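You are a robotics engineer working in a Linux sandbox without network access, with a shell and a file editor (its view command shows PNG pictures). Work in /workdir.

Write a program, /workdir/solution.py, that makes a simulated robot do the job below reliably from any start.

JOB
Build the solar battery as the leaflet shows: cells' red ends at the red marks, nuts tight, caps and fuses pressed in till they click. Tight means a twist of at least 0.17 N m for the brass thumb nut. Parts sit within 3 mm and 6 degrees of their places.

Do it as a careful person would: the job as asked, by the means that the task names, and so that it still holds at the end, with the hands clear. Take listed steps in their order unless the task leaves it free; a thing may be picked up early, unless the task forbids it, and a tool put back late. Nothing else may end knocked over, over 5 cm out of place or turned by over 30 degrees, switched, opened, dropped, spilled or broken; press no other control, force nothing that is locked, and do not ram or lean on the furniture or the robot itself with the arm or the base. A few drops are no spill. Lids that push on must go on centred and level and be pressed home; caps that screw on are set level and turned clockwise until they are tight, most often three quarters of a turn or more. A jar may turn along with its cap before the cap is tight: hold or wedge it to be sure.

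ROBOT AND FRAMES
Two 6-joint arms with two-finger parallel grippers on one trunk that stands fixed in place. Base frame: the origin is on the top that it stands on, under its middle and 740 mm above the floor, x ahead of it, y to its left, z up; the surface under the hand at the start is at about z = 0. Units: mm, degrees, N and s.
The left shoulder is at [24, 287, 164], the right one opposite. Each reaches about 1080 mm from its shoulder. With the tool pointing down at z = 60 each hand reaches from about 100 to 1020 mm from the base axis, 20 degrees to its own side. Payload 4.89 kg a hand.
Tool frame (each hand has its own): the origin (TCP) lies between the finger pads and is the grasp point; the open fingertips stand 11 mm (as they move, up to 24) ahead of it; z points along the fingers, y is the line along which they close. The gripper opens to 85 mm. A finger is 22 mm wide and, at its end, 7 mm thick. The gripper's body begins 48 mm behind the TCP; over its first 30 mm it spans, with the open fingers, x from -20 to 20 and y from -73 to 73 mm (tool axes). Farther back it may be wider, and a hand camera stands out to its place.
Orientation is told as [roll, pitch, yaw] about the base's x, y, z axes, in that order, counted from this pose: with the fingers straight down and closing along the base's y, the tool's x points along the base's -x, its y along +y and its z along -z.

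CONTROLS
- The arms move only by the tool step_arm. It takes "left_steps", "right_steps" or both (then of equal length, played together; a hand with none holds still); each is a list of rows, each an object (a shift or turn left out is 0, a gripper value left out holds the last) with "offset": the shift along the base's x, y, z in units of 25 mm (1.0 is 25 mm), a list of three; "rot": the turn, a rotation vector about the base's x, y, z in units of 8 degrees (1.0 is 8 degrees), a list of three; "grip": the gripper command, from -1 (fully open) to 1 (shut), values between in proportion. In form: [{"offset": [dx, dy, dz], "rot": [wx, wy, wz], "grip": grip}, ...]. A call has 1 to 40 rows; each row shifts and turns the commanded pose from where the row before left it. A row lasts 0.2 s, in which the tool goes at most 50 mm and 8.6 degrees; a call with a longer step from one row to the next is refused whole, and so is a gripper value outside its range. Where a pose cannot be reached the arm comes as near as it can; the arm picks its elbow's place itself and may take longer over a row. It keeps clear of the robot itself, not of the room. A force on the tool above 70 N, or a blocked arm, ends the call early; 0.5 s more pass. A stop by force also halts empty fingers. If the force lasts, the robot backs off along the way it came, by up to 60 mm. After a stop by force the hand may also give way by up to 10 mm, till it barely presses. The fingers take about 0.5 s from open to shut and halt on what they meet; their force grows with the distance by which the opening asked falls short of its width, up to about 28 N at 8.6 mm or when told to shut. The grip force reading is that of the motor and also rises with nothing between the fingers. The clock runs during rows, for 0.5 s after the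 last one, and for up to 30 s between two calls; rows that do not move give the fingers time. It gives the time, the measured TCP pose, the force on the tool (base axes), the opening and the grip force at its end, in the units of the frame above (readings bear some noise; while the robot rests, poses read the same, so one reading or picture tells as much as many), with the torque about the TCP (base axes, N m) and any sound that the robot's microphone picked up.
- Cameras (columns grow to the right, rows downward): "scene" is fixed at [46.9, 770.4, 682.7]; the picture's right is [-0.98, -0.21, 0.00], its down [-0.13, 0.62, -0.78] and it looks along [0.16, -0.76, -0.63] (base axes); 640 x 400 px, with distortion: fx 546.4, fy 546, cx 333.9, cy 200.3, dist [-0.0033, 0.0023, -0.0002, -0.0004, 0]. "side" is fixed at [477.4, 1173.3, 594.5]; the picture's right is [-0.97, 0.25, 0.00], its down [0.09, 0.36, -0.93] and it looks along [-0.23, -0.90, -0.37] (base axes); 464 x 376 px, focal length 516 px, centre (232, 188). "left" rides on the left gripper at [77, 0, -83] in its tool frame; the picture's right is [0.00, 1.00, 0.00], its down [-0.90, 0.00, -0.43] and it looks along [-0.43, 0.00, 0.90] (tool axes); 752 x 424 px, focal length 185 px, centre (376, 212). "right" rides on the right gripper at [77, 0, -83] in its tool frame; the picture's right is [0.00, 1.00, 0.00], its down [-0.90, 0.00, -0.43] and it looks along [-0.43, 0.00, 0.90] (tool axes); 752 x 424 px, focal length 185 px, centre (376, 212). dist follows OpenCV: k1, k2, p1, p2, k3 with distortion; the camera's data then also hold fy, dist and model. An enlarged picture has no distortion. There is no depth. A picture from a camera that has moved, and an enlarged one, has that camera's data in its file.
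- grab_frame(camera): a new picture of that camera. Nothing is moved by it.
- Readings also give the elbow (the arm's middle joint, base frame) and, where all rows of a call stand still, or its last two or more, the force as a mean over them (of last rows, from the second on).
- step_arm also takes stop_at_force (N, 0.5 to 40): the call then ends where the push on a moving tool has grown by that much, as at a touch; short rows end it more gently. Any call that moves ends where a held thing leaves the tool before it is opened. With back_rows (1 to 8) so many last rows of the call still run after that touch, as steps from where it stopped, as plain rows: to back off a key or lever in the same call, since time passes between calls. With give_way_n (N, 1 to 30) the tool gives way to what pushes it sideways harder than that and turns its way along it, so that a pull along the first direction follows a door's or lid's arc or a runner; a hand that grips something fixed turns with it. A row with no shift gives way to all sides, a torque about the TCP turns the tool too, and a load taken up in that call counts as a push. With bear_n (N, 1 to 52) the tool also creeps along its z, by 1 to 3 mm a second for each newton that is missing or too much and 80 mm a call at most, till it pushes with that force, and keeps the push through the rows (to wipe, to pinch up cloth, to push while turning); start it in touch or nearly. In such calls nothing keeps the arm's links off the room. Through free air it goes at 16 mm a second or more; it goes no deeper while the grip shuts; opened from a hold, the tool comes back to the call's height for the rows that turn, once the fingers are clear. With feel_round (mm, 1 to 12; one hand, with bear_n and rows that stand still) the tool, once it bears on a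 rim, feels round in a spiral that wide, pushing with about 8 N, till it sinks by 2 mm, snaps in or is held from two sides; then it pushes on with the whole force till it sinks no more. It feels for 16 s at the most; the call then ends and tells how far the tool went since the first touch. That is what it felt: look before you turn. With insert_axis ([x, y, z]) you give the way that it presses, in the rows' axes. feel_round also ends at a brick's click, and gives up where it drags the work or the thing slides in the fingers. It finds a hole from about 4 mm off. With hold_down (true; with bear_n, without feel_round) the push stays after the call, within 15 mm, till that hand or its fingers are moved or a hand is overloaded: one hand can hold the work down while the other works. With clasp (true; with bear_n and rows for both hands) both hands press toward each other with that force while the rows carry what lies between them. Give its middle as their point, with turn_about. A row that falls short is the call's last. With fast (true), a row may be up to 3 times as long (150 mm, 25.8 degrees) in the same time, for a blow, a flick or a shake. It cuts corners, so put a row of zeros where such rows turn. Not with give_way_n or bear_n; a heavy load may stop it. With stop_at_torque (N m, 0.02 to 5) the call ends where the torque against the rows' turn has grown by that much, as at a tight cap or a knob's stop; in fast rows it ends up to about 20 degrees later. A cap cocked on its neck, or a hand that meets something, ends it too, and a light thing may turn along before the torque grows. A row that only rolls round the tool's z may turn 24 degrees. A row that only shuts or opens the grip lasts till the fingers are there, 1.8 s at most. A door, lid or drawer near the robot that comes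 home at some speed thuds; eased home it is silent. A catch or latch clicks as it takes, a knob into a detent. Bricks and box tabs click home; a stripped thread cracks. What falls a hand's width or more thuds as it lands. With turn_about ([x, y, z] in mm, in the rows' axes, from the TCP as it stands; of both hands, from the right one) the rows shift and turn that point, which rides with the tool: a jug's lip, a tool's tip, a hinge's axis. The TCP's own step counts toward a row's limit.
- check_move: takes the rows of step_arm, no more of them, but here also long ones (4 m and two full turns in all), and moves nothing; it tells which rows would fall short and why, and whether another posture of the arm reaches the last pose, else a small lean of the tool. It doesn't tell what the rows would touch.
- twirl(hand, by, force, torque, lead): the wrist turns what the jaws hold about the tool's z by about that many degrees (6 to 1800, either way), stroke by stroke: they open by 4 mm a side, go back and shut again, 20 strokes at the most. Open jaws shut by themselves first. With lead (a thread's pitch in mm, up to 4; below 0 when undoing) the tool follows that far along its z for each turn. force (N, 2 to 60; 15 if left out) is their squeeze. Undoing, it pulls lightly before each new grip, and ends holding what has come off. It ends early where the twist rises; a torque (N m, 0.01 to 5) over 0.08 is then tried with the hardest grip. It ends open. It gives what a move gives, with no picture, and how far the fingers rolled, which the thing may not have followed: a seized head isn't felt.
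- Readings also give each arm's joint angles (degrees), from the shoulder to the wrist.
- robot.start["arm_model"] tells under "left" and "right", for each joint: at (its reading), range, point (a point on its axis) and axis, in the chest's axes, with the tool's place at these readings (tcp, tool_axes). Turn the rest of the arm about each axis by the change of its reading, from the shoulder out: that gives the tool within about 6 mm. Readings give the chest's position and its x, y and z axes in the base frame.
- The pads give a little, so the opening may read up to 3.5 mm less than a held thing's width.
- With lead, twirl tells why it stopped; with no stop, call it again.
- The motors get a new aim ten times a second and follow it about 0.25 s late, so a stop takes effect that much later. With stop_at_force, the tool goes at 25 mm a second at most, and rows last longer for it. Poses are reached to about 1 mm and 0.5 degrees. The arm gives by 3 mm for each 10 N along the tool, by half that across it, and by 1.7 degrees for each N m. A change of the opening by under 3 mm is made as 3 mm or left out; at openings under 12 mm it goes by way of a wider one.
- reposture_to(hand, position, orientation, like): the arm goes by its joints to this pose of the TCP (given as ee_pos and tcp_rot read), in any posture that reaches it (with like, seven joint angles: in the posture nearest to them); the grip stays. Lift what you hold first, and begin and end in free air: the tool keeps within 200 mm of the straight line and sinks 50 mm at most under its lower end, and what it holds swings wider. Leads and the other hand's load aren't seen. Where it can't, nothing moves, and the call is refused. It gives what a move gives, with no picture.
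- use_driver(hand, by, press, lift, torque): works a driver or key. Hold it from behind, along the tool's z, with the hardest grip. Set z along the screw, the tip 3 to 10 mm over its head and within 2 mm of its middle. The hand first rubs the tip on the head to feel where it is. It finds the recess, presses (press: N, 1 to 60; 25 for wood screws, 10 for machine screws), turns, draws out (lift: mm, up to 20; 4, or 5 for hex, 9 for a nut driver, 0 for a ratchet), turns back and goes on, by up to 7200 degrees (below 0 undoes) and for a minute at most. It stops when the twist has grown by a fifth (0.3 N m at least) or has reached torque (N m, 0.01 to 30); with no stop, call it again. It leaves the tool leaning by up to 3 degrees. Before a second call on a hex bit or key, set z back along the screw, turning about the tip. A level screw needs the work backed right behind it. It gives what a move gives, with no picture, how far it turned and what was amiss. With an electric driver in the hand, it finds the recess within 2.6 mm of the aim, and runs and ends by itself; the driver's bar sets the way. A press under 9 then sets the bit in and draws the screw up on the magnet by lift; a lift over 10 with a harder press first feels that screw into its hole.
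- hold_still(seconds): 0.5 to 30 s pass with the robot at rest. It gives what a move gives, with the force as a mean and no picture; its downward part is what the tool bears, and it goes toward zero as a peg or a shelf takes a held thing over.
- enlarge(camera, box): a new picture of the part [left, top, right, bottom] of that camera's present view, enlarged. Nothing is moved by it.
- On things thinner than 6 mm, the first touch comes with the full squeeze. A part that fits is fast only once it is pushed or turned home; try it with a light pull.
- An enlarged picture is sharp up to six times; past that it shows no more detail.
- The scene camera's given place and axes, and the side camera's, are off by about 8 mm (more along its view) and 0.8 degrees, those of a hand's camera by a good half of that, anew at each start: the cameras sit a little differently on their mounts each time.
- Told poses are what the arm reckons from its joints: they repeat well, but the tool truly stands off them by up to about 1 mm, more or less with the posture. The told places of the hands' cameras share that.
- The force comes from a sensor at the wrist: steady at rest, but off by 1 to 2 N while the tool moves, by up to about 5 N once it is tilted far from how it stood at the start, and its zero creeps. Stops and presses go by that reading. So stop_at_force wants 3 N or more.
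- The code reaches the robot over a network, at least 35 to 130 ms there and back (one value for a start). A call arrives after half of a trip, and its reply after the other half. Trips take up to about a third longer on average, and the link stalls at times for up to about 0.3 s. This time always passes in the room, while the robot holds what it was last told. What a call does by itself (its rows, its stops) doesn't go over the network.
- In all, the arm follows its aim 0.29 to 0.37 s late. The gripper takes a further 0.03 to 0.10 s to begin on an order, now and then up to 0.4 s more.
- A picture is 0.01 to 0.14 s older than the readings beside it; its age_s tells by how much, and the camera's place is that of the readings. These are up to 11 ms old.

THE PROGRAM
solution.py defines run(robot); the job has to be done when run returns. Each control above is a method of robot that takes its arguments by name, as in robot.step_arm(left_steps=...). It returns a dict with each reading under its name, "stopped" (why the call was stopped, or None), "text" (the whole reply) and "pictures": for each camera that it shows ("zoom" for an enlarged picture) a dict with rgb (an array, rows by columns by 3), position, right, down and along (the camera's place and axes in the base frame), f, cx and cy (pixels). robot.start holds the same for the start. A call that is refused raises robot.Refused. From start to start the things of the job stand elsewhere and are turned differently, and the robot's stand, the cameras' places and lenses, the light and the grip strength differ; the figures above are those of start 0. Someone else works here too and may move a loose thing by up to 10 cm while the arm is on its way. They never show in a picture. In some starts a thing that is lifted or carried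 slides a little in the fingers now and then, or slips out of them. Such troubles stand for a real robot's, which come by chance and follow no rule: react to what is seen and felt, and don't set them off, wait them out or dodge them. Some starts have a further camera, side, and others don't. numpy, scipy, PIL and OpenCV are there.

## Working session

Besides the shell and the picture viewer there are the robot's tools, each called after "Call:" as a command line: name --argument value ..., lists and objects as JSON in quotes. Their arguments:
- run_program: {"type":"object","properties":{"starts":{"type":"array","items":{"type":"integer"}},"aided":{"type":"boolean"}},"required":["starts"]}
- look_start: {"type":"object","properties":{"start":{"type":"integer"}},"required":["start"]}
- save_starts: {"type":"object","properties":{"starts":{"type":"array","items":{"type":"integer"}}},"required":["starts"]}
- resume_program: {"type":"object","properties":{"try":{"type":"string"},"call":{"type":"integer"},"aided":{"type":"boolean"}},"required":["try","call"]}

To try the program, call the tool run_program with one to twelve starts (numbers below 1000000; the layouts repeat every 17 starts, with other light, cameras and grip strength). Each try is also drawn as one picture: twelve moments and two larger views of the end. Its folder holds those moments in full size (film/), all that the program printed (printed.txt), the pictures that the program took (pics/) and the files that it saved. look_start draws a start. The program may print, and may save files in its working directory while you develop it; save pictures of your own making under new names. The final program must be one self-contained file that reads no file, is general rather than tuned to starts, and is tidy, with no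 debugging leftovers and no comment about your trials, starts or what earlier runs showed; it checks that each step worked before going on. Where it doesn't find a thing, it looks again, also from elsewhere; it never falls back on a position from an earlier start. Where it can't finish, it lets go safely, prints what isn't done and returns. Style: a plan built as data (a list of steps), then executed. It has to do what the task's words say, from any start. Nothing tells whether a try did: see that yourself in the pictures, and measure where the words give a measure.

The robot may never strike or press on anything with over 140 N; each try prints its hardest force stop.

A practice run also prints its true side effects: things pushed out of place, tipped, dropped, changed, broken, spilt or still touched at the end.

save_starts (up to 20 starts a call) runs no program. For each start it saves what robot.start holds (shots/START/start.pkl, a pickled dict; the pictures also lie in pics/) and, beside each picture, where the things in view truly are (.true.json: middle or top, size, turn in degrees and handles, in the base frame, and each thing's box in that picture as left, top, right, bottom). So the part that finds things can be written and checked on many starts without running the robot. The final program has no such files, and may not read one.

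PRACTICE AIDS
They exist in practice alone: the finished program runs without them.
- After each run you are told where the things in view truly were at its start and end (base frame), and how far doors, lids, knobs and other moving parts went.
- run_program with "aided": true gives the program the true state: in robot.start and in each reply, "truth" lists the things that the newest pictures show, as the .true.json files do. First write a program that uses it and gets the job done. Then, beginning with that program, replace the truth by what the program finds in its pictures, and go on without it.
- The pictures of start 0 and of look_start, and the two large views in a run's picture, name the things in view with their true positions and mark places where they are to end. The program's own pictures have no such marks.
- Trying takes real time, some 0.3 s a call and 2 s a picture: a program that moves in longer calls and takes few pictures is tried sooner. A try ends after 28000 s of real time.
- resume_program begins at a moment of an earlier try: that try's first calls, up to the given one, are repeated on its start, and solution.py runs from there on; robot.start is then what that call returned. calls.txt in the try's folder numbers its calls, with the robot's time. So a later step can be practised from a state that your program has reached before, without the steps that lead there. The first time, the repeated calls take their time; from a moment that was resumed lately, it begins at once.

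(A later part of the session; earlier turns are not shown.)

```bash
cd /workdir; cat dev/src/20_arm.py; sed -n 1,250p dev/src/30_vision.py
```

```text
# ---------------------------------------------------------------- arms

LINK_BALLS = ((3, 72), (3, 70), (8, 70), (2, 62), (7, 52), (3, 55), (2, 55), (3, 50))
HAND_BALLS = np.array([(0, 0, -90, 50), (0, 0, 0, 25), (0, 50, -50, 30), (0, -50, -50, 30), (80, 0, -96, 30)])
BALL_RADII = np.r_[[radius for count, radius in LINK_BALLS for _ in range(count)], HAND_BALLS[:, 3]]
NO_LOAD, LOAD_MARGIN = np.zeros((0, 3)), 22
TRUNK, LIMB, OUTER, WRIST, HAND = slice(0, 14), slice(8, None), slice(18, None), slice(22, 31), slice(27, None)


def gaps(balls, others):
    """The least distance between two sets of balls, for each pose."""
    mine, theirs = balls[..., :3], others[..., :3]
    apart = np.sqrt(abs(np.sum(mine ** 2, -1)[..., None] + np.sum(theirs ** 2, -1)[..., None, :]
                        - 2 * mine @ np.swapaxes(theirs, -1, -2)))
    return (apart - balls[..., None, 3] - others[..., None, :, 3]).min((-1, -2))


class Arm:
    """One arm: its kinematics in the elbow-up posture, its readings and its moves."""

    def __init__(self, robot, name):
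        self.robot, self.name = robot, name
        self.side = 1 if name == "left" else -1
        model, chest = robot.start["arm_model"][name], np.array(robot.start["chest position"])
        joints, across = np.array(model["point"]) + chest, np.array(model["axis"][1])
        flat = joints - np.outer((joints - joints[0]) @ across, across)
        self.root = joints[0]
        self.shoulder_offset = abs((joints[1] - joints[0]) @ across)
        self.wrist_offset = abs((joints[6] - joints[0]) @ across)
        self.upper_arm, self.forearm = norm(flat[3] - flat[1]), norm(flat[4] - flat[3])
        self.wrist_link = abs((joints[6] - joints[5]) @ model["axis"][5])
        self.tool_length = abs((model["tcp"] + chest - joints[5]) @ model["axis"][6])
        self.reply, self.clicked, self.calibrated = robot.start, False, False
        self.table_colour, self.shunned, self.most_swing = None, [], 160
        self.aim, self.landings, self.load = self.pose, 1, NO_LOAD
        self.mount = inverse(self.pose) @ camera_frame(robot.start["pictures"][name])
        self.focal = robot.start["pictures"][name]["f"]
        self.picture_size = np.array(robot.start["pictures"][name]["rgb"].shape[1::-1])

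    def reading(self, key):
        return self.reply[f"{self.name}_{key}"]

    @property
    def pose(self):
        rotation = Rotation.from_euler("xyz", self.reading("tcp_rot"), degrees=True).as_matrix()
        return pose(self.reading("ee_pos"), rotation) @ TOOL_DOWN

    @property
    def width(self):
        return self.reading("gripper_width")

    def is_at(self, tool):
        return norm(step_between(self.aim, tool)) < 5

    def posture(self, tools):
        """For tool poses (n, 4, 4): the angles (swing, pitch, lean, roll), the links' corners and what is in reach."""
        along = tools[:, :3, 2]
        wrist = tools[:, :3, 3] - self.tool_length * along
        out = wrist - self.root
        radius = norm(out[:, :2])
        swing = np.arctan2(out[:, 1], out[:, 0]) + self.side * np.arcsin(np.minimum(self.wrist_offset / radius, 1))
        ahead = np.c_[np.cos(swing), np.sin(swing), 0 * swing]
        across = np.cross(Z, ahead)
        link = unit(np.cross(along, across))
        pitch = np.arctan2(link[:, 2], np.sum(link * ahead, 1))
        lean = np.arcsin(np.clip(np.sum(along * across, 1), -1, 1))
        back = -tools[:, :3, 0]
        roll = np.arctan2(np.sum(back * np.cross(link, along), 1), np.sum(back * link, 1))
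        knuckle = wrist - self.wrist_link * link
        reach, rise = np.sum((knuckle - self.root) * ahead, 1), knuckle[:, 2] - self.root[2]
        span = np.hypot(reach, rise)
        spread = (self.upper_arm ** 2 + span ** 2 - self.forearm ** 2) / (2 * self.upper_arm * span)
        slope = np.arctan2(rise, reach) + np.arccos(np.clip(spread, -1, 1))
        elbow = self.root + self.upper_arm * (np.cos(slope)[:, None] * ahead + np.sin(slope)[:, None] * Z)
        offset = -self.side * across
        corners = np.stack([self.root * [1, 1, 0] + 0 * wrist, self.root + 0 * wrist,
                            self.root + self.shoulder_offset * offset, elbow + self.shoulder_offset * offset, elbow,
                            knuckle - self.wrist_offset * offset, knuckle, wrist,
                            wrist + (self.tool_length - 110) * along], 1)
        angles = np.degrees(np.c_[swing, pitch, lean, roll])
        in_reach = ((radius > self.wrist_offset + 25) & (span > 155) & (span < self.upper_arm + self.forearm - 12)
                    & (abs(angles) < [160, 80, 70, 166]).all(1) & (self.side * angles[:, 0] < self.most_swing))
        return angles, corners, in_reach

    def balls(self, tools):
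        """For each tool pose, balls (middle and radius) that fill the arm and the hand and outline its load."""
        corners = self.posture(tools)[1]
        links = [corners[:, link] + share * (corners[:, link + 1] - corners[:, link])
                 for link, (count, _) in enumerate(LINK_BALLS) for share in np.arange(1, count + 1) / count]
        middles = np.hstack([np.stack(links, 1), apply_each(tools, np.vstack([HAND_BALLS[:, :3], self.load]))])
        return np.dstack([middles, np.tile(np.r_[BALL_RADII, [LOAD_MARGIN] * len(self.load)], (len(tools), 1))])

    def path(self, start, end, count=12):
        """Tool poses from start to end that swing round the arm's axis and keep the wrist within its range."""
        angles = self.posture(np.array([start, end]))[0]
        places = [apply(turn(Z, -swing), tool[:3, 3] - self.root) for tool, swing in zip((start, end), angles[:, 0])]
        tools = []
        for share in np.linspace(0, 1, count + 1)[1:]:
            swing, pitch, lean, roll = angles[0] + share * (angles[1] - angles[0])
            place = places[0] + share * (places[1] - places[0])
            tools.append(shift(*self.root) @ turn(Z, swing) @ shift(*place)
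                         @ turn(Y, -pitch) @ turn(X, lean) @ turn(Z, roll) @ TOOL_DOWN)
        return tools

    def rows(self, tools, pace, twist):
        rows, last = [], self.aim
        for tool in tools:
            step = step_between(last, tool)
            count = max(1, int(np.ceil(max(norm(step[:3]) / pace, norm(step[3:]) / twist))))
            rows += [{"offset": list(step[:3] / count / 25), "rot": list(step[3:] / count / 8)} for _ in range(count)]
            last = tool
        return rows

    def call(self, control, **arguments):
        try:
            self.reply = getattr(self.robot, control)(**arguments)
        except self.robot.Refused as refusal:
            raise Trouble(str(refusal)) from refusal
        self.clicked |= any(sound in str(self.reply.get("heard")) for sound in ("snap", "click"))

    def step(self, rows, **options):
        self.call("step_arm", **{f"{self.name}_steps": rows}, **options)

    def reaches(self, tools):
        """Asks the robot whether the arm can go through the poses."""
        return "fall short" not in self.robot.check_move(**{f"{self.name}_steps": self.rows(tools, 4000, 360)})["text"]

    def follow(self, tools, pace=45, opening=None, **options):
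        """Moves through the poses, pace mm to a row; tells whether the last one was reached without a stop."""
        rows = self.rows(tools, pace, 8.2)
        if opening is not None:
            rows[0]["grip"] = grip_command(opening)
        for first in range(0, len(rows), 40):
            self.step(rows[first:first + 40], **options)
            if self.reply["stopped"] or "out of reach" in self.reply["text"]:
                self.aim, self.landings = self.pose, 1
                if "left the tool" in self.reply["text"]:
                    raise Trouble("what was held has slipped out")
                return False
        miss = step_between(tools[-1], self.pose)
        self.landings = self.landings + 1 if norm(miss[:3]) < 1.5 else 1
        self.aim = moved(tools[-1], miss / min(self.landings, 4))
        return True

    def move(self, tools, **options):
        if not self.follow(tools, **options):
            raise Trouble(f"the {self.name} hand was stopped on its way")

    def lower(self, tool, force, pace=3):
        """Goes gently to a pose; tells whether it met something before."""
        return not self.follow([tool], pace, stop_at_force=force)

    def bear(self, force, seconds, slide=0 * X, **options):
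        """Pushes straight down with that force, shifting by slide meanwhile."""
        count = min(round(5 * seconds), 40)
        self.step([{"offset": list(slide / count / 25)}] * count, bear_n=force, insert_axis=[0, 0, -1], **options)
        self.aim, self.landings = shift(z=-0.45 * max(self.reading("ft_force")[2], 0)) @ self.pose, 0

    def twirl(self, torque, lead):
        """Turns what is between the jaws clockwise for a while; tells whether that torque was reached."""
        self.call("twirl", hand=self.name, by=1080, force=25, torque=torque, lead=lead)
        self.aim, self.landings = self.pose, 0
        if self.reply["stopped"] and "torque" not in self.reply["stopped"]:
            raise Trouble(self.reply["stopped"])
        return bool(self.reply["stopped"])

    def grip(self, opening):
        self.step([{"grip": grip_command(opening)}])

    def viewpoint(self, target, height, yaw, ahead, aside, tilt=0):
        """The tool pose from which the camera, that high above the target, has it at these bearings."""
        tool = turn(Z, yaw) @ turn(Y, tilt) @ TOOL_DOWN
        ray = apply(tool, (-np.tan(np.radians(ahead)), np.tan(np.radians(aside)), 1))
        return shift(*target + ray * height / ray[2] - apply(tool, self.mount[:3, 3])) @ tool

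    def picture(self, points, margin=12):
        """A picture enlarged so far that it just shows the points."""
        local = apply(inverse(self.pose @ self.mount), points)
        pixels = self.picture_size / 2 + self.focal * local[:, :2] / np.maximum(local[:, 2:], 10)
        low, high = np.clip([pixels.min(0), pixels.max(0)], 0, self.picture_size)
        needed = high - low + 2 * margin * self.focal / np.median(local[:, 2])
        half = self.picture_size / 2 * np.clip(max(needed / self.picture_size), 1 / 6, 0.99)
        middle = np.clip((low + high) / 2, half, self.picture_size - half)
        reply = self.robot.enlarge(camera=self.name, box=[round(each) for each in np.r_[middle - half, middle + half]])
        return View(self, reply["pictures"]["zoom"])


def grip_command(opening):
    return float(np.clip(1 - 2 * opening / 85, -1, 1))

# ---------------------------------------------------------------- seeing

# For each colour, one or two ranges of hue, saturation and brightness (its logarithm, against the table's).
EVERY = (-999, 999)
COLOURS = {
    "any": [(EVERY, EVERY, EVERY)],
    "clear": [(EVERY, (-1, 0.45), EVERY)],
    "steel": [(EVERY, (-1, 0.35), EVERY)],
    "grey": [(EVERY, (-1, 0.3), EVERY)],
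    "white": [(EVERY, (-1, 0.26), (0.42, 9))],
    "black": [((-80, 25), (0.05, 0.3), (-9, 0.0)), (EVERY, (-1, 0.4), (-9, -0.45))],
    "red": [((-18, 15), (0.5, 9), EVERY)],
    "orange": [((17, 39), (0.72, 9), EVERY)],
    "copper": [((17, 39), (0.68, 9), EVERY), ((22, 60), (0.12, 1), (0.88, 9))],
    "brass": [((38, 64), (0.68, 1.9), EVERY), ((44, 70), (0.15, 1), (0.85, 9))],
    "yellow": [((41, 66), (0.95, 9), EVERY), ((36, 60), (0.45, 1.2), (0.62, 9))],
    "green": [((62, 165), (0.3, 9), EVERY), ((55, 165), (0.12, 1), (0.25, 9))],
    "blue": [((-170, -115), (0.35, 9), EVERY), ((-170, -55), (0.13, 1), EVERY)],
    "wood": [((20, 42), (0.3, 0.66), (0, 0.95))],
    "paper": [((-90, 45), (0.04, 0.3), (0.1, 9)), (EVERY, (-1, 0.26), (0.42, 9))],
    "table": [(EVERY, (-1, 0.09), (-0.5, 0.35))],
}
COLOUR_NUMBER = {name: number for number, name in enumerate(COLOURS)}
COLOUR_RANGES = np.array([(ranges * 2)[:2] for ranges in COLOURS.values()], np.float32)
TELLING = COLOUR_NUMBER["white"]
GLARE = np.float32([52, 0.2, 1.1])
NOTHING = -1
LIKELY, SURE, PLAIN = 0.27, 0.45, 0.66


def camera_frame(picture):
    return pose(picture["position"], np.array([picture["right"], picture["down"], picture["along"]]).T)


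def cast(solids, origins, rays):
    """For rays in the solids' frame: how far each goes to the first solid, and that solid's number."""
    rays = np.where(abs(rays) < 1e-6, 1e-6, rays).astype(np.float32)
    (dx, dy, dz), (ox, oy, oz) = np.moveaxis(rays, -1, 0), np.moveaxis(origins.astype(np.float32), -1, 0)
    per_x, per_y, per_z, per_flat = 1 / dx, 1 / dy, 1 / dz, 1 / (dx * dx + dy * dy)
    distance, number = np.full(dx.shape, np.inf, np.float32), np.full(dx.shape, NOTHING)
    for index, solid in enumerate(solids):
        (cx, cy, cz), (hx, hy, hz) = solid.centre.tolist(), solid.half.tolist()
        x, y, z = cx - ox, cy - oy, cz - oz
        if solid.round:
            middle = (x * dx + y * dy) * per_flat
            inside = (hx * hx - (x * dy - y * dx) ** 2 * per_flat) * per_flat
            chord = np.copysign(np.sqrt(abs(inside)), inside)
            near, far = middle - chord, middle + chord
        else:
            at_x, at_y, span_x, span_y = x * per_x, y * per_y, hx * abs(per_x), hy * abs(per_y)
            near, far = np.maximum(at_x - span_x, at_y - span_y), np.minimum(at_x + span_x, at_y + span_y)
        at_z, span_z = z * per_z, hz * abs(per_z)
        near, far = np.maximum(near, at_z - span_z), np.minimum(far, at_z + span_z)
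        hit = (near < far) & (near > 0) & (near < distance)
        distance[hit], number[hit] = near[hit], index
    return distance, number


def first_hits(things, eye, rays):
    """For rays from the eye: the distance, the thing's number, the solid's number and the colour of what they meet."""
    distance = np.full(len(rays), np.inf)
    owner, solid, colour = np.full((3, len(rays)), NOTHING)
    for index, thing in enumerate(things):
        offset = thing.centre - eye
        near = np.flatnonzero(offset @ offset - (rays @ offset) ** 2 < thing.part.radius ** 2)
        if len(near):
            reach, number = cast(thing.part.solids, apply(inverse(thing.pose), eye), rays[near] @ thing.pose[:3, :3])
            hit = reach < distance[near]
            near, number = near[hit], number[hit]
            distance[near], owner[near], solid[near] = reach[hit], index, number
            colour[near] = np.array([COLOUR_NUMBER[each.colour] for each in thing.part.solids])[number]
    return distance, owner, solid, colour


def solid_edges(solid, eye, spacing):
    """Points and directions along a solid's edges and, for a cylinder, along its outline as seen from the eye."""
    def stations(half):
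        count = int(np.clip(2 * half / spacing, 2 + 2 * (half > 6), 14))
        return (np.arange(count) + 0.5) * 2 / count - 1

    levels = (np.sign(solid.centre[2]),) if solid.half[2] < PAINT else (1, -1)
    if solid.round:
        spin = np.linspace(0, 2 * np.pi, int(np.clip(2 * np.pi * solid.half[0] / spacing, 8, 24)), endpoint=False)
        edges = [(np.c_[np.cos(spin), np.sin(spin), 0 * spin + z], np.c_[-np.sin(spin), np.cos(spin), 0 * spin])
                 for z in levels]
        away = (eye - solid.centre)[:2]
        bearing, graze = np.arctan2(away[1], away[0]), np.arccos(min(1, solid.half[0] / norm(away)))
        lines = [(2, (np.cos(bearing + side), np.sin(bearing + side), 0)) for side in (-graze, graze)]
    else:
        edges = []
        lines = [(axis, side * (Y, X)[axis] + z * Z) for axis in (0, 1) for side in (-1, 1) for z in levels]
        lines += [(2, (x, y, 0)) for x in (-1, 1) for y in (-1, 1)]
    for axis, middle in lines:
        if solid.half[axis] > 1.5:
            along, direction = stations(solid.half[axis]), np.eye(3)[axis]
            edges.append((middle + np.outer(along, direction), np.tile(direction, (len(along), 1))))
    return solid.centre + solid.half * np.vstack([each[0] for each in edges]), np.vstack([each[1] for each in edges])


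class View:
    """A picture of a hand's camera, with the pose that the hand had."""

    def __init__(self, arm, picture):
        self.arm, self.tool, self.rgb = arm, arm.pose, picture["rgb"]
        self.focal, self.middle = picture["f"], np.array([picture["cx"], picture["cy"]]) - 0.5
        self.size = np.array(self.rgb.shape[1::-1])
        self.hand = Thing(gripper(round(arm.width)), self.tool)
        self.maps = {}

    @property
    def frame(self):
        return self.tool @ self.arm.mount

    @property
    def eye(self):
        return self.frame[:3, 3]

    def project(self, points):
        local = apply(inverse(self.frame), points)
        return self.middle + self.focal * local[..., :2] / np.maximum(local[..., 2:], 1e-3)

    def rays(self, pixels):
        flat = (pixels - self.middle) / self.focal
        return unit(np.concatenate([flat, np.ones_like(flat[..., :1])], -1)) @ self.frame[:3, :3].T

    def on_level(self, pixels, height):
        rays = self.rays(pixels)
        return self.eye + rays * (height - self.eye[2]) / np.minimum(rays[..., 2:], -0.05)

    def scale(self, points):
        """Pixels to the millimetre at the points."""
        return self.focal / np.maximum(apply(inverse(self.frame), points)[..., 2], 1)

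    def contains(self, pixels, margin=0):
        return ((pixels >= margin) & (pixels <= self.size - 1 - margin)).all(-1)

    def sample(self, pixels):
        """The colours at a two-dimensional array of pixels."""
        return cv2.remap(self.rgb, pixels.astype(np.float32), None, cv2.INTER_LINEAR,
                         borderMode=cv2.BORDER_REPLICATE).astype(np.float32)

    def tones(self, rgb):
        """Hue, saturation and brightness of colours, without the camera's cast and gain; glare suits any metal."""
        red, green, blue = np.moveaxis(np.log((rgb + 6) / (self.arm.table_colour + 6)), -1, 0)
        a, b = red - (green + blue) / 2, 0.866 * (green - blue)
        tones = np.stack([np.degrees(np.arctan2(b, a)), np.hypot(a, b), np.maximum(np.maximum(red, green), blue)], -1)
        tones[(rgb[..., 0] > 240) & (rgb[..., 1] > 240) & (rgb[..., 2] > 150)] = GLARE
        return tones

    def colour_map(self, colour):
        """The likeness to a colour, from 0 to 255, at half the picture's size."""
        if colour not in self.maps:
            tones = self.tones(cv2.pyrDown(self.rgb).astype(np.float32))
            self.maps[colour] = np.uint8(255 * likeness(tones, COLOUR_NUMBER[colour]))
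        return self.maps[colour]

    def likeness_at(self, points, colour):
        """The likeness to a colour at a two-dimensional array of points; 0 beyond the picture."""
        return cv2.remap(self.colour_map(colour), np.float32(self.project(points) / 2), None, cv2.INTER_LINEAR) / 255

    def blobs(self, colour):
        """The middle pixel and the area in square millimetres of each patch of a colour."""
        mask = cv2.morphologyEx(np.uint8(self.colour_map(colour) > 127), cv2.MORPH_OPEN, np.ones((2, 2)))
        _, _, stats, middles = cv2.connectedComponentsWithStats(mask, connectivity=4)
        pixels = 2 * middles[1:] - 1
        return zip(pixels, 4 * stats[1:, cv2.CC_STAT_AREA] / self.scale(self.on_level(pixels, 20)) ** 2)


def likeness(tones, colour):
    """From 0 to 1: how well the tones suit the colour (a number, or an array of numbers)."""
    best = 0
    for ranges in np.moveaxis(COLOUR_RANGES[colour], -3, 0):
        match = 1
        for index, softness in enumerate((8, 0.08, 0.16)):
            outside = np.maximum(ranges[..., index, 0] - tones[..., index], tones[..., index] - ranges[..., index, 1])
            match = match * np.clip(0.5 - outside / softness, 0, 1)
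        best = np.maximum(best, match)
    return best


class Outline:
    """The edges that a view should show of a group of things, kept in the frame of the group's first thing."""

    def __init__(self, view, group, others):
        self.view = view
        eye, scene = view.eye, group + others + [view.hand]
        points, directions, owners = [], [], []
        for index, thing in enumerate(group):
            local_eye, spacing = apply(inverse(thing.pose), eye), np.clip(max(each.part.radius for each in group) / 12, 2.2, 8)
            for number, solid in enumerate(thing.part.solids):
                on, along = solid_edges(solid, local_eye, spacing)
                points.append(apply(thing.pose, on))
                directions.append(along @ thing.pose[:3, :3].T)
                owners.append(np.tile([index, number], (len(on), 1)))
        points, directions, owners = np.vstack(points), np.vstack(directions), np.vstack(owners)
        keep = view.contains(view.project(points), 3) & (norm(np.cross(directions, unit(points - eye))) > 0.25)
        points, directions, owners = points[keep], directions[keep], owners[keep]
        across = unit(np.cross(directions, points - eye))
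        sides = np.array([unit(points + side * across - eye) for side in (-0.5, 0.5)])
        depth, owner, solid, colour = (each.reshape(2, -1) for each in first_hits(scene, eye, sides.reshape(-1, 3)))
        depth = depth - norm(points - eye)
        own = (owner == owners[:, 0]) & (solid == owners[:, 1]) & (abs(depth) < 3)
        step = (depth > 3).any(0) | (colour[0] != colour[1])
        crease = own.all(0) & (abs(depth.sum(0)) > 0.4)
        keep = own.any(0) & (depth > -3).all(0) & (step | crease) & (owner < len(scene) - 1).all(0)
        bevels = np.array([group[index].part.solids[number].bevel for index, number in owners])
        axes = np.array([thing.pose[:3, :3] for thing in group])[owners[:, 0]]
        inward = across * (own[1] * 1 - own[0])[:, None] * (abs(across[:, None] @ axes).sum(-1) - 1)
        points = points + bevels[:, None] * inward
        back = inverse(group[0].pose)
        self.points, self.directions = apply(back, points[keep]), directions[keep] @ back[:3, :3].T
        self.colours = colour[:, keep]
        self.weights = np.where(step & (colour[0] != colour[1]), 1, np.where(own.all(0) & (bevels > 0), 0.1, 0.4))[keep]

    def measure(self, frame, reach):
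        """Looks up to reach mm to either side of each edge for the picture's edge."""
        view = self.view
        points, directions = apply(frame, self.points), self.directions @ frame[:3, :3].T
        pixels = view.project(points)
        along = unit(view.project(points + 0.5 * directions) - pixels)
        across = along[:, ::-1] * [1, -1]
        across *= np.sign(np.sum(across * (view.project(points + np.cross(directions, unit(points - view.eye))) - pixels), 1))[:, None]
        span = max(reach * np.median(view.scale(points)), 2.0)
        pitch = max(0.5, span / 12)
        lag = max(1, round(1.5 / pitch))
        count = int(span / pitch) + 1
        offsets = np.arange(-count - 2 * lag, count + 2 * lag + 1) * pitch
        line = pixels[:, None] + offsets[:, None] * across[:, None]
        rgb = sum(view.sample(line + side * along[:, None]) for side in (-2.4, -1.2, 0, 1.2, 2.4)) / 5
        level = np.log(rgb + 25)
        contrast = norm(level[:, 3 * lag:-lag] - level[:, lag:-3 * lag])
        tones = view.tones(rgb)
        fits = []
        for side, part in enumerate((tones[:, :-4 * lag], tones[:, 4 * lag:])):
            mine, other = self.colours[side], self.colours[1 - side]
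            foreign = (mine == NOTHING) & (other >= TELLING)
            fit = likeness(part, np.where(foreign, other, np.maximum(mine, 0))[:, None])
            fits.append(np.where(foreign[:, None], 1 - 0.7 * fit, fit))
        offsets = offsets[2 * lag:-2 * lag]
        merit = np.sqrt(contrast) * (0.25 + fits[0] * fits[1]) * np.exp(-0.5 * (offsets / span) ** 2)
        peak = (contrast[:, 1:-1] >= contrast[:, :-2]) & (contrast[:, 1:-1] > contrast[:, 2:])
        best, row = (merit[:, 1:-1] * peak).argmax(1) + 1, np.arange(len(points))
        before, top, after = (contrast[row, best + each] for each in (-1, 0, 1))
        offset = offsets[best] + pitch * np.clip(0.5 * (before - after) / np.minimum(before + after - 2 * top, -1e-6), -1, 1)
        self.found = pixels + offset[:, None] * across
        self.strength = np.clip((top - 0.04) / 0.08, 0, 1) * peak[row, best - 1] * view.contains(self.found, 2)
        self.agreement = (fits[0] * fits[1])[row, best]

    def misses(self, frame):
        """How far each edge lies from the plane through the eye and its picture; also the points and planes."""
```

```bash
cd /workdir; sed -n 251,630p dev/src/30_vision.py
```

```text
        points, directions = apply(frame, self.points), self.directions @ frame[:3, :3].T
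        planes = unit(np.cross(directions, self.view.rays(self.found)))
        return np.sum(planes * (points - self.view.eye), 1), points, planes

    def equations(self, frame, tolerance):
        """Weighted rows of the least squares for a step of the group and a step of the camera on the tool."""
        misses, points, planes = self.misses(frame)
        weights = self.weights * self.strength * (0.3 + 0.7 * self.agreement) / (1 + (misses / tolerance) ** 2)
        noise = np.hypot(0.2, 0.4 / np.median(self.view.scale(points)))
        weights = np.sqrt(weights * min(1, 60 / len(points))) / noise
        back, degree = self.view.tool[:3, :3], np.radians(1)
        rows = np.c_[planes, degree * np.cross(points - frame[:3, 3], planes), -planes @ back,
                     degree * np.cross(planes, points - self.view.eye) @ back]
        return rows * weights[:, None], -misses * weights

    def support(self, frame):
        """The weight of the edges that the picture bears out, and that of all edges."""
        misses, points, _ = self.misses(frame)
        near = np.exp(-0.5 * (misses / np.hypot(0.6, 0.8 / self.view.scale(points))) ** 2)
        return np.array([np.sum(self.weights * self.strength * near * (0.3 + 0.7 * self.agreement)), self.weights.sum()])


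def outlines_of(group, views, others):
    outlines = [Outline(view, group, others) for view in views]
    return [outline for outline in outlines if len(outline.points) >= 12]


def fit(group, views, others, play, reaches=(3, 1.5, 1), axes=np.eye(3)):
    """Moves a rigid group of things onto the views' edges; tells whether the views bear it out there.

    play: by how much the group may be off, as three shifts and three turns along the axes given.
    """
    lead = group[0]
    start, riders = lead.pose, [inverse(lead.pose) @ thing.pose for thing in group]
    stiffness = np.kron(np.eye(2), axes.T) / np.array(play)[:, None]
    for number, reach in enumerate(reaches):
        if number == 0 or reaches[number - 1] > 2:
            outlines = outlines_of(group, views, others)
        if not outlines:
            lead.support = 0.0
            return False
        for outline in outlines:
            outline.measure(lead.pose, reach)
        for tolerance in (reach / 2, reach / 3, reach / 3):
            rows, wants = zip(*(outline.equations(lead.pose, tolerance) for outline in outlines))
            rows = np.vstack([each[:, :6] for each in rows] + [stiffness])
            wants = np.concatenate(wants + (stiffness @ step_between(lead.pose, start),))
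            lead.pose = moved(lead.pose, np.linalg.solve(rows.T @ rows, rows.T @ wants))
        for thing, rider in zip(group[1:], riders[1:]):
            thing.pose = lead.pose @ rider
    borne, lead.weight = sum(outline.support(lead.pose) for outline in outlines)
    lead.support = borne / lead.weight
    return lead.support > SURE


def table_colour(pictures):
    """The most common colour in the pictures."""
    pixels = np.log(np.vstack([cv2.resize(rgb, (94, 53), interpolation=cv2.INTER_AREA).reshape(-1, 3) for rgb in pictures]) + 6.0)
    tones = np.c_[pixels[:, 0] - pixels[:, 1], pixels[:, 2] - pixels[:, 1], pixels[:, 1] / 8]
    seeds = tones[::len(tones) // 150]
    alike = norm(seeds[:, None] - tones[::5]) < 0.035
    return np.float32(np.exp(np.median(pixels[::5][alike[alike.sum(1).argmax()]], 0)) - 6)


@functools.lru_cache(None)
def skin(part):
    """For each telling colour of a part: points on its bare surface, and their normals scaled by their areas."""
    patches = {}
    for solid in part.solids:
        if COLOUR_NUMBER[solid.colour] < TELLING:
            continue
        pitch = max(2.5, np.sort(solid.half)[1] / 3)
        stations = [(np.arange(count) + 0.5) * 2 / count - 1 for count in np.clip(2 * solid.half // pitch, 1, 50)]
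        for axis, side in itertools.product(range(3), (-1, 1)):
            grid = np.array(list(itertools.product(*[[side] if each == axis else stations[each] for each in range(3)])))
            normals = np.tile(side * np.eye(3)[axis] * 4 * solid.half.prod() / solid.half[axis] / len(grid), (len(grid), 1))
            if solid.round and axis == 2:
                grid, normals = grid[norm(grid[:, :2]) < 1], normals[norm(grid[:, :2]) < 1]
            elif solid.round:
                grid[:, :2] = unit(grid[:, :2])
                normals = grid * [1, 1, 0] * norm(normals)[:, None] * np.pi / 4
            points = solid.centre + solid.half * grid
            bare = cast(part.solids, points + unit(normals), -unit(normals))[0] > 1 - PAINT / 2
            for other in part.solids:
                bare &= (other is solid) | (abs(points + unit(normals) - other.centre) > other.half).any(1)
            patches.setdefault(solid.colour, []).append(np.c_[points, normals][bare])
    return {colour: np.hsplit(np.vstack(each), 2) for colour, each in patches.items()}


SIGHTS = unit(np.array([each for each in itertools.product((-2, -1, 0, 1, 2), repeat=3) if max(map(abs, each)) == 2], float))


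@functools.lru_cache(None)
def exposure(part, colour):
    """For each line of sight, which of the part's points of that colour are not hidden by the part itself."""
    points, normals = skin(part)[colour]
    lines = np.broadcast_to(SIGHTS[:, None], (len(SIGHTS), *points.shape))
    return np.isinf(cast(part.solids, points + unit(normals) / 2, lines)[0]) | (SIGHTS @ normals.T <= 0)


def colour_merit(part, poses, views):
    """For each pose: the area that shows the part's colours less the area that doesn't, and the worst colour's share."""
    turned = np.swapaxes(poses[:, :3, :3], 1, 2)
    areas, matches = np.zeros((2, len(skin(part)), len(poses)))
    for index, (colour, (points, normals)) in enumerate(skin(part).items()):
        points, normals = points @ turned + poses[:, None, :3, 3], normals @ turned
        for view in views:
            sight = (view.eye - points) / 200
            seen = np.maximum(np.sum(normals * sight, -1), 0) / norm(sight) ** 3 * view.contains(view.project(points))
            seen *= exposure(part, colour)[np.argmax((sight[:, :1] @ poses[:, :3, :3])[:, 0] @ SIGHTS.T, 1)]
            areas[index] += seen.sum(1)
            matches[index] += np.sum(seen * view.likeness_at(points, colour), 1)
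    shares = np.where(areas >= 0.12 * areas.sum(0), matches / (areas + 1), 1)
    return np.sum(matches - 0.5 * areas, 0), shares.min(0)


def nudged(part, poses, steps):
    """Each pose shifted and turned about the part's middle by its step."""
    middles = apply_each(poses, part.centre[None])[:, 0] + steps[:, :3]
    poses = poses.copy()
    poses[:, :3, :3] = Rotation.from_rotvec(steps[:, 3:], degrees=True).as_matrix() @ poses[:, :3, :3]
    poses[:, :3, 3] = middles - poses[:, :3, :3] @ part.centre
    return poses


def climb(part, start, views, steps, halvings=3):
    """Improves a pose's colour merit by trying the steps (shift and turn) in blends, and halving them when none helps."""
    blends = np.array(list(itertools.product((0, -1, 1), repeat=len(steps)))) @ steps
    for _ in range(4 * halvings):
        poses = nudged(part, np.tile(start, (len(blends), 1, 1)), blends)
        merit, share = colour_merit(part, poses, views)
        start = poses[merit.argmax()]
        if merit.max() - merit[0] < 0.01 * abs(merit[0]):
            blends, halvings = blends / 2, halvings - 1
            if not halvings:
                break
    return start, merit.max(), share[merit.argmax()]


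def resting(part, up):
    """The part's pose when it rests at the origin with that axis up."""
    tipped = turn(np.cross(up, Z), 90) if up[2] == 0 else turn(X, 90 - 90 * up[2])
    return shift(*-apply(tipped, part.centre)[:2], -apply(tipped, part.corners)[:, 2].min()) @ tipped


def strides(part):
    """Steps that suit the part's size: two along the table, one about the vertical and one upward."""
    length = 2.5 + part.radius / 20
    return np.diag([length, length, 3, 0, 0, min(200 / part.radius, 10)])[[0, 1, 5, 2]]


def guesses(part, view, pixel, spot, levels):
    """Poses in which the part would show the spot of colour at that pixel."""
    for up, level in itertools.product(part.rests, levels):
        rest = shift(z=level) @ resting(part, up)
        on_axis = up[2] != 0 and not spot[:2].any()
        poses = np.array([turn(Z, spin) @ rest for spin in np.arange(0, 360 / part.symmetry if on_axis else 360, 15)])
        spots = poses[:, :3, :3] @ spot + poses[:, :3, 3]
        poses[:, :3, 3] += view.on_level(pixel, spots[0, 2]) - spots
        merit, share = colour_merit(part, poses, [view])
        peaks = np.flatnonzero((merit >= np.roll(merit, 1)) & (merit >= np.roll(merit, -1)) & (share > 0.3))
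        for peak in peaks[np.argsort(-merit[peaks])][:4]:
            best, worth, share_there = climb(part, poses[peak], [view], strides(part)[:3], 2)
            if share_there > 0.45 and worth > 0:
                yield best


def inner_points(thing):
    corners = thing.corners
    return (corners[::2] + corners[1::2] + thing.centre) / 3


def hidden(points, arm, tool, others):
    """The share of the points that things or the arm itself hide from its camera when the tool has that pose."""
    eye, links = (tool @ arm.mount)[:3, 3], arm.balls(tool[None])[0, :WRIST.start]
    rays, middles = unit(points - eye), links[:, :3] - eye
    along = np.clip(rays @ middles.T, 0, norm(points - eye)[:, None])
    behind_arm = (norm(along[..., None] * rays[:, None] - middles) < links[:, 3] - 5).any(1)
    return np.mean(behind_arm | (first_hits(others, eye, rays)[0] < norm(points - eye) - 12))


def best_views(points, views, others, count=3):
    """The views that show the points largest, taken from different places."""
    worth = np.array([view.contains(view.project(points), 4).mean() for view in views])
    for index in np.flatnonzero(worth):
        view = views[index]
        shown = worth[index] * (1 - hidden(points, view.arm, view.tool, others + [view.hand]))
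        worth[index] = shown ** 2 * view.scale(points.mean(0))
    chosen = []
    for index in np.argsort(-worth):
        if worth[index] > 0.15 * worth.max() and all(norm(views[index].eye - view.eye) > 30 for view in chosen):
            chosen.append(views[index])
    return chosen[:count]


def standing(thing):
    """How well a fitted thing explains its pictures; upright poses get the benefit of the doubt."""
    return (thing.support - SURE / 2) * thing.weight ** 0.5 * (1.1 - thing.tilt / 900)


def distinct(part, poses):
    """The poses without those in which the part looks as in an earlier one."""
    kept = []
    for frame in poses:
        spins = frame @ turns_of(part)
        if all(norm(apply(other, part.corners) - corners).max() > 2 + part.radius / 20
               for other in kept for corners in (apply(spin, part.corners) for spin in spins)):
            kept.append(frame)
    return kept


def fills(thing, point):
    local = apply(inverse(thing.pose), point)
    return any((abs(local - solid.centre) < solid.half).all() for solid in thing.part.solids if solid.colour != "clear")


def slanted(part, frame):
    """The pose, and the same tipped a little each way about the part's two level axes."""
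    centre = apply(frame, part.centre)
    axes = frame[:3, np.argsort(abs(frame[2, :3]))[:2]].T
    return [frame] + [shift(*centre) @ turn(axis, angle) @ shift(*-centre) @ frame for axis in axes for angle in (-16, 16)]


def doubt(thing, views, others, levels):
    """Marks a fitted thing down for wrong colours, for floating off the levels and for lying inside another."""
    bottom = thing.corners[:, 2].min()
    possible = min(levels) - 7 < bottom < max(levels) + 11 and not any(fills(each, thing.centre) for each in others)
    thing.support *= possible * min(1, colour_merit(thing.part, thing.pose[None], views)[1][0] / 0.55)
    thing.weight *= np.interp(min(abs(bottom - level) for level in levels), (3, 6), (1, 0.55))


def straightened(thing, views, others):
    """The thing, set upright if it seems to lean a little and the views bear that out nearly as well."""
    if not 1 < thing.tilt < 14:
        return thing
    step = np.r_[0 * X, thing.tilt * unit(np.cross(thing.pose[:3, 2], Z))]
    upright = Thing(thing.part, nudged(thing.part, thing.pose[None], step[None])[0])
    fit([upright], views, others, (2, 2, 2, 0.1, 0.1, 4), (2, 1.5, 1))
    return upright if upright.support > thing.support - 0.07 else thing


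def righted(thing, views):
    """The thing, turned end for end if it is a cap and the dark of its bore shows at what was taken for its top."""
    if thing.part not in CAPS:
        return thing
    evidence = 0
    for view, (sign, height) in itertools.product(views, ((-1, 0), (1, 17.5))):
        face = thing.pose @ shift(z=height)
        rim, middle = (view.tones(view.sample(view.project(apply(face, [points]))))[..., 2]
                       for points in (turns_of(thing.part)[:, :3, 0] * 6.5, np.outer(np.linspace(-2, 2, 9), Z)))
        facing = max(sign * face[:3, 2] @ unit(view.eye - face[:3, 3]) - 0.08, 0)
        evidence += sign * facing * (min(np.median(rim) - middle.min(), 0.8) - 0.35)
    return dataclasses.replace(thing, pose=thing.pose @ shift(z=18.5) @ turn(X, 180)) if evidence > 0 else thing


def best_fit(part, poses, views, others, tries, levels):
    """The part in the best of the poses that the guesses lead to, or None. It is tried level first, then aslant."""
    best = Thing(part, np.eye(4))
    for freedom, play in ((3, (6, 6, 4, 0.1, 0.1, 8)), (4, (6, 6, 4, 8, 8, 8)))[:len(views)]:
        climbed = sorted((climb(part, each, views, strides(part)[:freedom]) for each in poses), key=lambda each: -each[1])
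        poses = distinct(part, [each for each, merit, _ in climbed if merit > 0.5 * max(climbed[0][1], 0)])
        things = [Thing(part, each) for each in poses[:tries]]
        for thing in things:
            fit([thing], views, others, play, (4, 2.5, 2, 1.5, 1))
            doubt(thing, views, others, levels)
        things.sort(key=standing, reverse=True)
        if things and things[0].support > best.support + 0.07:
            best = things[0]
        if not 0.3 < best.support < 0.8:
            break
        poses = [each for thing in things[:tries // 3] for each in slanted(part, thing.pose)]
    return best if best.support > SURE else None


def levels_behind(view, pixel, others, levels):
    """The heights on which a thing seen at that pixel may rest; none if a known thing accounts for the colour there."""
    ray = view.rays(pixel[None])
    distance, owner, _, colour = (each[0] for each in first_hits(others + [view.hand], view.eye, ray))
    if owner == NOTHING:
        return levels
    point = view.eye + distance * ray
    return () if view.likeness_at(point[None], list(COLOURS)[colour])[0, 0] > 0.2 else (point[0, 2],)


def search(part, views, known, levels, tries=4):
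    """Things of that kind in the views, other than the known ones.

    levels(view, pixel): the heights on which a thing seen there may rest; none where nothing is looked for.
    """
    patches = [(order, -area, view, pixel, spot) for order, (colour, spot) in enumerate(part.spots) for view in views
               for pixel, area in view.blobs(colour)
               if 50 < area < 4 * part.radius ** 2 and levels(view, pixel)]
    found = []
    for _, _, view, pixel, spot in sorted(patches, key=lambda patch: patch[:2]):
        others = known + found
        heights = levels_behind(view, pixel, others, levels(view, pixel))
        if heights:
            poses = list(guesses(part, view, pixel, np.array(spot), heights))
            chosen = poses and best_views(np.vstack([inner_points(Thing(part, each))[::3] for each in poses]), views, others)
            thing = best_fit(part, poses, chosen, others, tries, heights) if chosen else None
            twins = [other for other in found if thing and overlap(thing, other)]
            if thing and all(standing(thing) > standing(twin) for twin in twins):
                found = [other for other in found if other not in twins] + [thing]
    return found


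def overlap(a, b):
    """Whether two things would fill the same room."""
    def holds(one, other):
        offset = other.centre - one.centre
        offset[2] -= np.clip(offset[2], -8, 8)
        return (abs(offset @ one.pose[:3, :3]) < np.ptp(one.part.corners, axis=0) / 2 + 2).all()

    return holds(a, b) or holds(b, a)


def contest(found, challengers):
    """The things found and those of the challengers that explain their place clearly better, in their stead."""
    for thing in challengers:
        rivals = [each for each in found if overlap(each, thing)]
        if all(standing(thing) > 1.15 * standing(each) for each in rivals):
            found = [each for each in found if each not in rivals] + [thing]
    return found


def identify(families, views, known, levels, sought, tries=4):
    """The things in the views, other than the known ones.

    Within a family, the best fit to a patch of colour wins; in a close call it is the part that is sought.
    """
    found = []
    for family in families:
        rivals = [thing for part in family for thing in search(part, views, known + found, levels, tries)]
        for thing in sorted(rivals, key=lambda each: -standing(each) * (1.15 if each.part is sought else 1)):
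            if not any(overlap(thing, other) for other in found):
                found.append(thing)
    return found


def base_as_seen(view, frame):
    """The base where one view puts it, allowing for a camera that is nearer or farther than told."""
    best = Thing(BASE, frame)
    for height in (0, -8, 8, -16, 16):
        thing = Thing(BASE, climb(BASE, shift(z=height) @ frame, [view], strides(BASE)[:3])[0])
        fit([thing], [view], [], (8, 8, 6, 1, 1, 3), (6, 4, 3, 1.5))
        best = max(best, thing, key=lambda each: each.support)
        if best.support > 0.75:
            break
    return best


def calibrate(arm, views, base):
    """Corrects the camera's place on the tool so that views from several sides agree on where the base stands.

    Tells whether they do.
    """
    told, level = arm.mount, base.pose
    stiffness = np.diag(1 / np.array([30, 30, 0.5, 0.1, 0.1, 10, 4, 4, 8, 0.5, 0.5, 0.5]))
    singly = {view: base_as_seen(view, base.pose) for view in views}
    frames = {view: thing.pose for view, thing in singly.items() if thing.support > 0.6}
    if len(frames) < min(3, len(views)):
        return False
    for tolerances in ((20, 10, 3, 1), (0.7, 0.4), (0.3, 0.3)):
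        outlines = [Outline(view, [Thing(BASE, frame)], []) for view, frame in frames.items()]
        for outline in outlines:
            outline.measure(frames[outline.view], 1.2)
        for tolerance in tolerances:
            rows, wants = zip(*(outline.equations(base.pose, tolerance) for outline in outlines))
            prior = np.r_[step_between(base.pose, level), step_between(arm.mount, told)]
            rows, wants = np.vstack(rows + (stiffness,)), np.concatenate(wants + (stiffness @ prior,))
            step = np.linalg.solve(rows.T @ rows, rows.T @ wants)
            base.pose, arm.mount = moved(base.pose, step[:6]), moved(arm.mount, step[6:])
        frames = dict.fromkeys(views, base.pose)
    agreed = all(np.divide(*each.support(base.pose)) > max(0.5, singly[each.view].support - 0.15) for each in outlines)
    if agreed and norm(step_between(told, arm.mount) / [24, 24, 32, 3, 3, 3]) < 1:
        return True
    base.pose, arm.mount = level, told
    return False
```

```bash
cd /workdir; cat dev/src/*.py > solution.py; python3 -m pyflakes solution.py 2>&1 | head; python3 -m pycodestyle --max-line-length=130 solution.py 2>&1 | head -3; awk 'length>130{print FILENAME":"FNR": "length}' dev/src/*.py; echo; awk 'length>120' solution.py | wc -l; python3 - <<'E'
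import ast,re,collections
src=open('/workdir/solution.py').read()
t=ast.parse(src)
names=collections.Counter(re.findall(r'[A-Za-z_][A-Za-z_0-9]*',src))
for n in ast.walk(t):
    if isinstance(n,(ast.FunctionDef,ast.ClassDef)) and names[n.name]<2: print('unused def',n.name)
    if isinstance(n,ast.FunctionDef):
        body=ast.get_source_segment(src,n)
        c=collections.Counter(re.findall(r'[A-Za-z_][A-Za-z_0-9]*',body))
        for a in n.args.args:
            if c[a.arg]<2 and a.arg!='self': print('unused arg',n.name,a.arg)
        st={x.id for x in ast.walk(n) if isinstance(x,ast.Name) and isinstance(x.ctx,ast.Store)}
        ld={x.id for x in ast.walk(n) if isinstance(x,ast.Name) and isinstance(x.ctx,ast.Load)}
        for v in st-ld-{'_'}: print('unused var',n.name,v)
for n in t.body:
    if isinstance(n,ast.Assign):
        for x in ast.walk(n):
            if isinstance(x,ast.Name) and isinstance(x.ctx,ast.Store) and names[x.id]<2: print('unused global',x.id)
for m in re.finditer(r'self\.(\w+)',src):
    if len(re.findall(r'\.'+m.group(1)+r'\b',src))<2 and names[m.group(1)]<2: print('attr once',m.group(1))
E
grep -n -B3 "^# ------" solution.py | cut -c1-80
```

```text
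python3.13: No module named pyflakes
python3.13: No module named pycodestyle
dev/src/30_vision.py:222: 135
dev/src/40_room.py:224: 131
dev/src/40_room.py:434: 135
dev/src/45_fallen.py:91: 148

47
unused def run
unused def __post_init__
23-    """An attempt went wrong in a way that a fresh look and another attempt m
24-
25-
26:# ---------------------------------------------------------------- geometry
--
74-def angle_between(a, b):
75-    return np.degrees(np.arccos(np.clip(np.sum(unit(a) * unit(b), axis=-1), -
76-
77:# ---------------------------------------------------------------- the parts
--
253-    return Part("gripper", solids)
254-
255-
256:# ---------------------------------------------------------------- the plan
--
289-    Step("guard", GUARD, shift(0, 0, 71.2), 13, 3, aside=150),
290-]
291-
292:# ---------------------------------------------------------------- arms
--
479-def grip_command(opening):
480-    return float(np.clip(1 - 2 * opening / 85, -1, 1))
481-
482:# ---------------------------------------------------------------- seeing
--
1107-        return True
1108-    base.pose, arm.mount = level, told
1109-    return False
1110:# ---------------------------------------------------------------- room to 
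--
1271-        return self.stands[other][np.argmax(room + [4 * other.is_at(stand) 
1272-
1273-
1274:# ---------------------------------------------------------------- choosing
--
1544-                                for carry in takes), key=lambda carry: carr
1545-        return sorted((dataclasses.replace(carry, staged=True) for carry in
1546-                      key=lambda carry: carry.cost)
1547:# ---------------------------------------------------------------- finding 
--
1647-            things += [self.fitted(each, 1) for each in self.shaken(np.arra
1648-        return [thing for thing in things if thing.weight > 35]
1649-
1650:# ---------------------------------------------------------------- knowing 
--
1877-        return moved(seat, np.r_[np.mean(real - drawn, 0), twist])
1878-
1879-
1880:# ---------------------------------------------------------------- doing th
```

```bash
cd /workdir; cp -r dev/src dev/src_033; awk 'length>120{print FILENAME":"FNR":"$0}' dev/src/*.py | sed 's#dev/src/##'; cat dev/ed.py
```

```text
10_parts.py:32:    """Two opposite faces by which a part can be held: those of this box across this axis. risk: a cost for a poor hold."""
10_parts.py:63:    """A part in its place. support: the share of its edges that the last pictures bore out; weight: how many they were."""
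30_vision.py:189:            local_eye, spacing = apply(inverse(thing.pose), eye), np.clip(max(each.part.radius for each in group) / 12, 2.2, 8)
30_vision.py:222:        across *= np.sign(np.sum(across * (view.project(points + np.cross(directions, unit(points - view.eye))) - pixels), 1))[:, None]
30_vision.py:244:        offset = offsets[best] + pitch * np.clip(0.5 * (before - after) / np.minimum(before + after - 2 * top, -1e-6), -1, 1)
30_vision.py:270:        return np.array([np.sum(self.weights * self.strength * near * (0.3 + 0.7 * self.agreement)), self.weights.sum()])
30_vision.py:308:    pixels = np.log(np.vstack([cv2.resize(rgb, (94, 53), interpolation=cv2.INTER_AREA).reshape(-1, 3) for rgb in pictures]) + 6.0)
30_vision.py:326:            normals = np.tile(side * np.eye(3)[axis] * 4 * solid.half.prod() / solid.half[axis] / len(grid), (len(grid), 1))
30_vision.py:340:SIGHTS = unit(np.array([each for each in itertools.product((-2, -1, 0, 1, 2), repeat=3) if max(map(abs, each)) == 2], float))
30_vision.py:352:    """For each pose: the area that shows the part's colours less the area that doesn't, and the worst colour's share."""
30_vision.py:377:    """Improves a pose's colour merit by trying the steps (shift and turn) in blends, and halving them when none helps."""
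30_vision.py:471:    return [frame] + [shift(*centre) @ turn(axis, angle) @ shift(*-centre) @ frame for axis in axes for angle in (-16, 16)]
30_vision.py:510:        climbed = sorted((climb(part, each, views, strides(part)[:freedom]) for each in poses), key=lambda each: -each[1])
30_vision.py:549:            chosen = poses and best_views(np.vstack([inner_points(Thing(part, each))[::3] for each in poses]), views, others)
40_room.py:20:        self.levels = [cv2.dilate(heights, cv2.getStructuringElement(cv2.MORPH_ELLIPSE, (size, size))) for size in sizes]
40_room.py:87:        costs = (np.maximum(50 - room, 0) + np.maximum(180 - spots[:, 0], 0)) / 25 + away / 800 + norm(spots - goal) / 250
40_room.py:96:    """Where the arms may go: clear of themselves, the walls and the fixed cameras. While one works, the other stands aside."""
40_room.py:109:        """Notes how far each arm may swing outward before its shoulder meets one of the things, and where it can stand aside."""
40_room.py:115:            stands = np.array([shift(*arm.root[:2]) @ turn(Z, arm.side * swing) @ shift(reach, -arm.side * arm.wrist_offset, 270)
40_room.py:142:        cost = (np.clip(1 - room / 30, 0, 1) + np.clip(3 - room / 2, 0, 3) + np.clip(abs(angles[:, 3]) - 140, 0, 30) / 60
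40_room.py:146:            cost += np.where(along, np.where(angle_between(tools[:, :3, 0], tool[:3, 0]) < 25, penalty, min(penalty / 5, 2)), 0)
40_room.py:185:        pads = np.array(list(itertools.product(np.linspace(-11, 11, 7), (-width / 2 - 3, width / 2 + 3), (0, -4, -8, -12, -16))))
40_room.py:224:    return np.array([shift(*point) @ turn(Z, yaw) @ turn(Y, slant) @ TOOL_DOWN @ shift(11 * np.sign(slant), 0, -fingertip(opening))
40_room.py:272:        """The tool poses raised, if need be, until the hand and its load (points in the tool's frame) clear everything."""
40_room.py:275:        tools[:, 2, 3] += np.maximum(np.maximum(self.top - points[..., 2], 10 - self.coarse.headroom(points)[0]).max(1), 0)
40_room.py:298:            options.append((risks @ norm(np.diff(direct[:, :3, 3] + shifts, axis=0, prepend=direct[:1, :3, 3])), shifts))
40_room.py:371:        """How to drag a thing by its top to where it can be gripped: the arm, its pose on the thing and the shift; or None.
40_room.py:398:            hand = np.max([self.hand_cost(relief, shift(*share * move) @ tools, (0,)) for share in (0, 0.3, 0.65, 1)], 0)
40_room.py:419:            frames = rests[np.argmin(grips[:, :3, 2] @ rests[:, 2, :3].T + 2 * abs(grips[:, :3, 1] @ rests[:, 2, :3].T), -1)]
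40_room.py:434:            carries.append(min((self.with_target(thing.part, carry, places @ rest_for(carry.grip[None], carry.width)[0], relief, extra)
45_fallen.py:15:            top = cv2.erode(np.uint8((colour == number) & (height == np.median(height[colour == number]))), np.ones((3, 3))) > 0
45_fallen.py:25:        return np.where(self.contains(self.project(points)) & (norm(points - self.eye) < layers[..., 0] + 3), shown, 0.5)
45_fallen.py:30:    ROUNDS = ((150, 16), (110, 14), (80, 12), (50, 10), (30, 8), (25, 7), (20, 6), (16, 5), (16, 4), (16, 3), (16, 2), (16, 2))
45_fallen.py:91:        fit([thing], views, self.known, (6, 6, 6, 12, 12, 12) if askew else (6, 6, 2, 0.5, 0.5, 12), (3 + self.part.radius / 12, 4, 2.5, 2, 1.5, 1))
45_fallen.py:97:        """The things that the search comes up with, fitted to the views' edges; the best are shaken and fitted again."""
45_fallen.py:98:        things = [self.fitted(each, askew) for up in self.part.rests for askew in (0, 1) for each in self.best_poses(up, askew)]
50_bench.py:58:            mine = sorted((y for y in stations if (y - np.median(stations)) * arm.side > -10), key=lambda y: -arm.side * y)
50_bench.py:92:        """Whether a find can be believed; among the many edges on the base, a plain patch of colour needs more proof."""
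50_bench.py:149:                tools = around.lifted(np.array([arm.viewpoint(thing.centre, height, yaw, *each, tilt) for each in bearings]))
50_bench.py:150:                cost = self.room.strain(arm, tools).sum() + abs(tilt) / 30 + (tools[:, 2, 3].mean() - thing.centre[2]) / 100
50_bench.py:153:                    cost += np.ptp(rolls) / 200 + 4 * sum(hidden(inner_points(thing), arm, tool, others) for tool in tools)
50_bench.py:177:            return each.support > needed and self.plausible(each) and not any(overlap(each, other) for other in self.loose)
60_job.py:30:        """Takes a part to the step's seat or, if it lies badly for that, to a better place; tells whether it is mounted."""
60_job.py:136:        """Takes the held thing to a pose or just above it: by a low way, unless something unseen has been met on one."""
60_job.py:164:        """Empties the hand, if it can by putting what it holds back where it came from; else gives the thing that it lost."""
60_job.py:193:        places = [above @ shift(*side * step.aside * (carry.target @ carry.grip)[:3, 1]) @ carry.target for side in (1, -1)]
60_job.py:305:            arm, tool = self.stand_over(self.seat(step)[:3, 3] * [1, 1, 0] + thing.corners[:, 2].max() * Z, arm, 0, False)
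def sub(f,a,b,n=1):
    f='/workdir/dev/src/'+f if '/' not in f else f
    s=open(f).read(); assert s.count(a)>=1,(f,a); assert n==0 or s.count(a)==1,('many',a); open(f,'w').write(s.replace(a,b))
```

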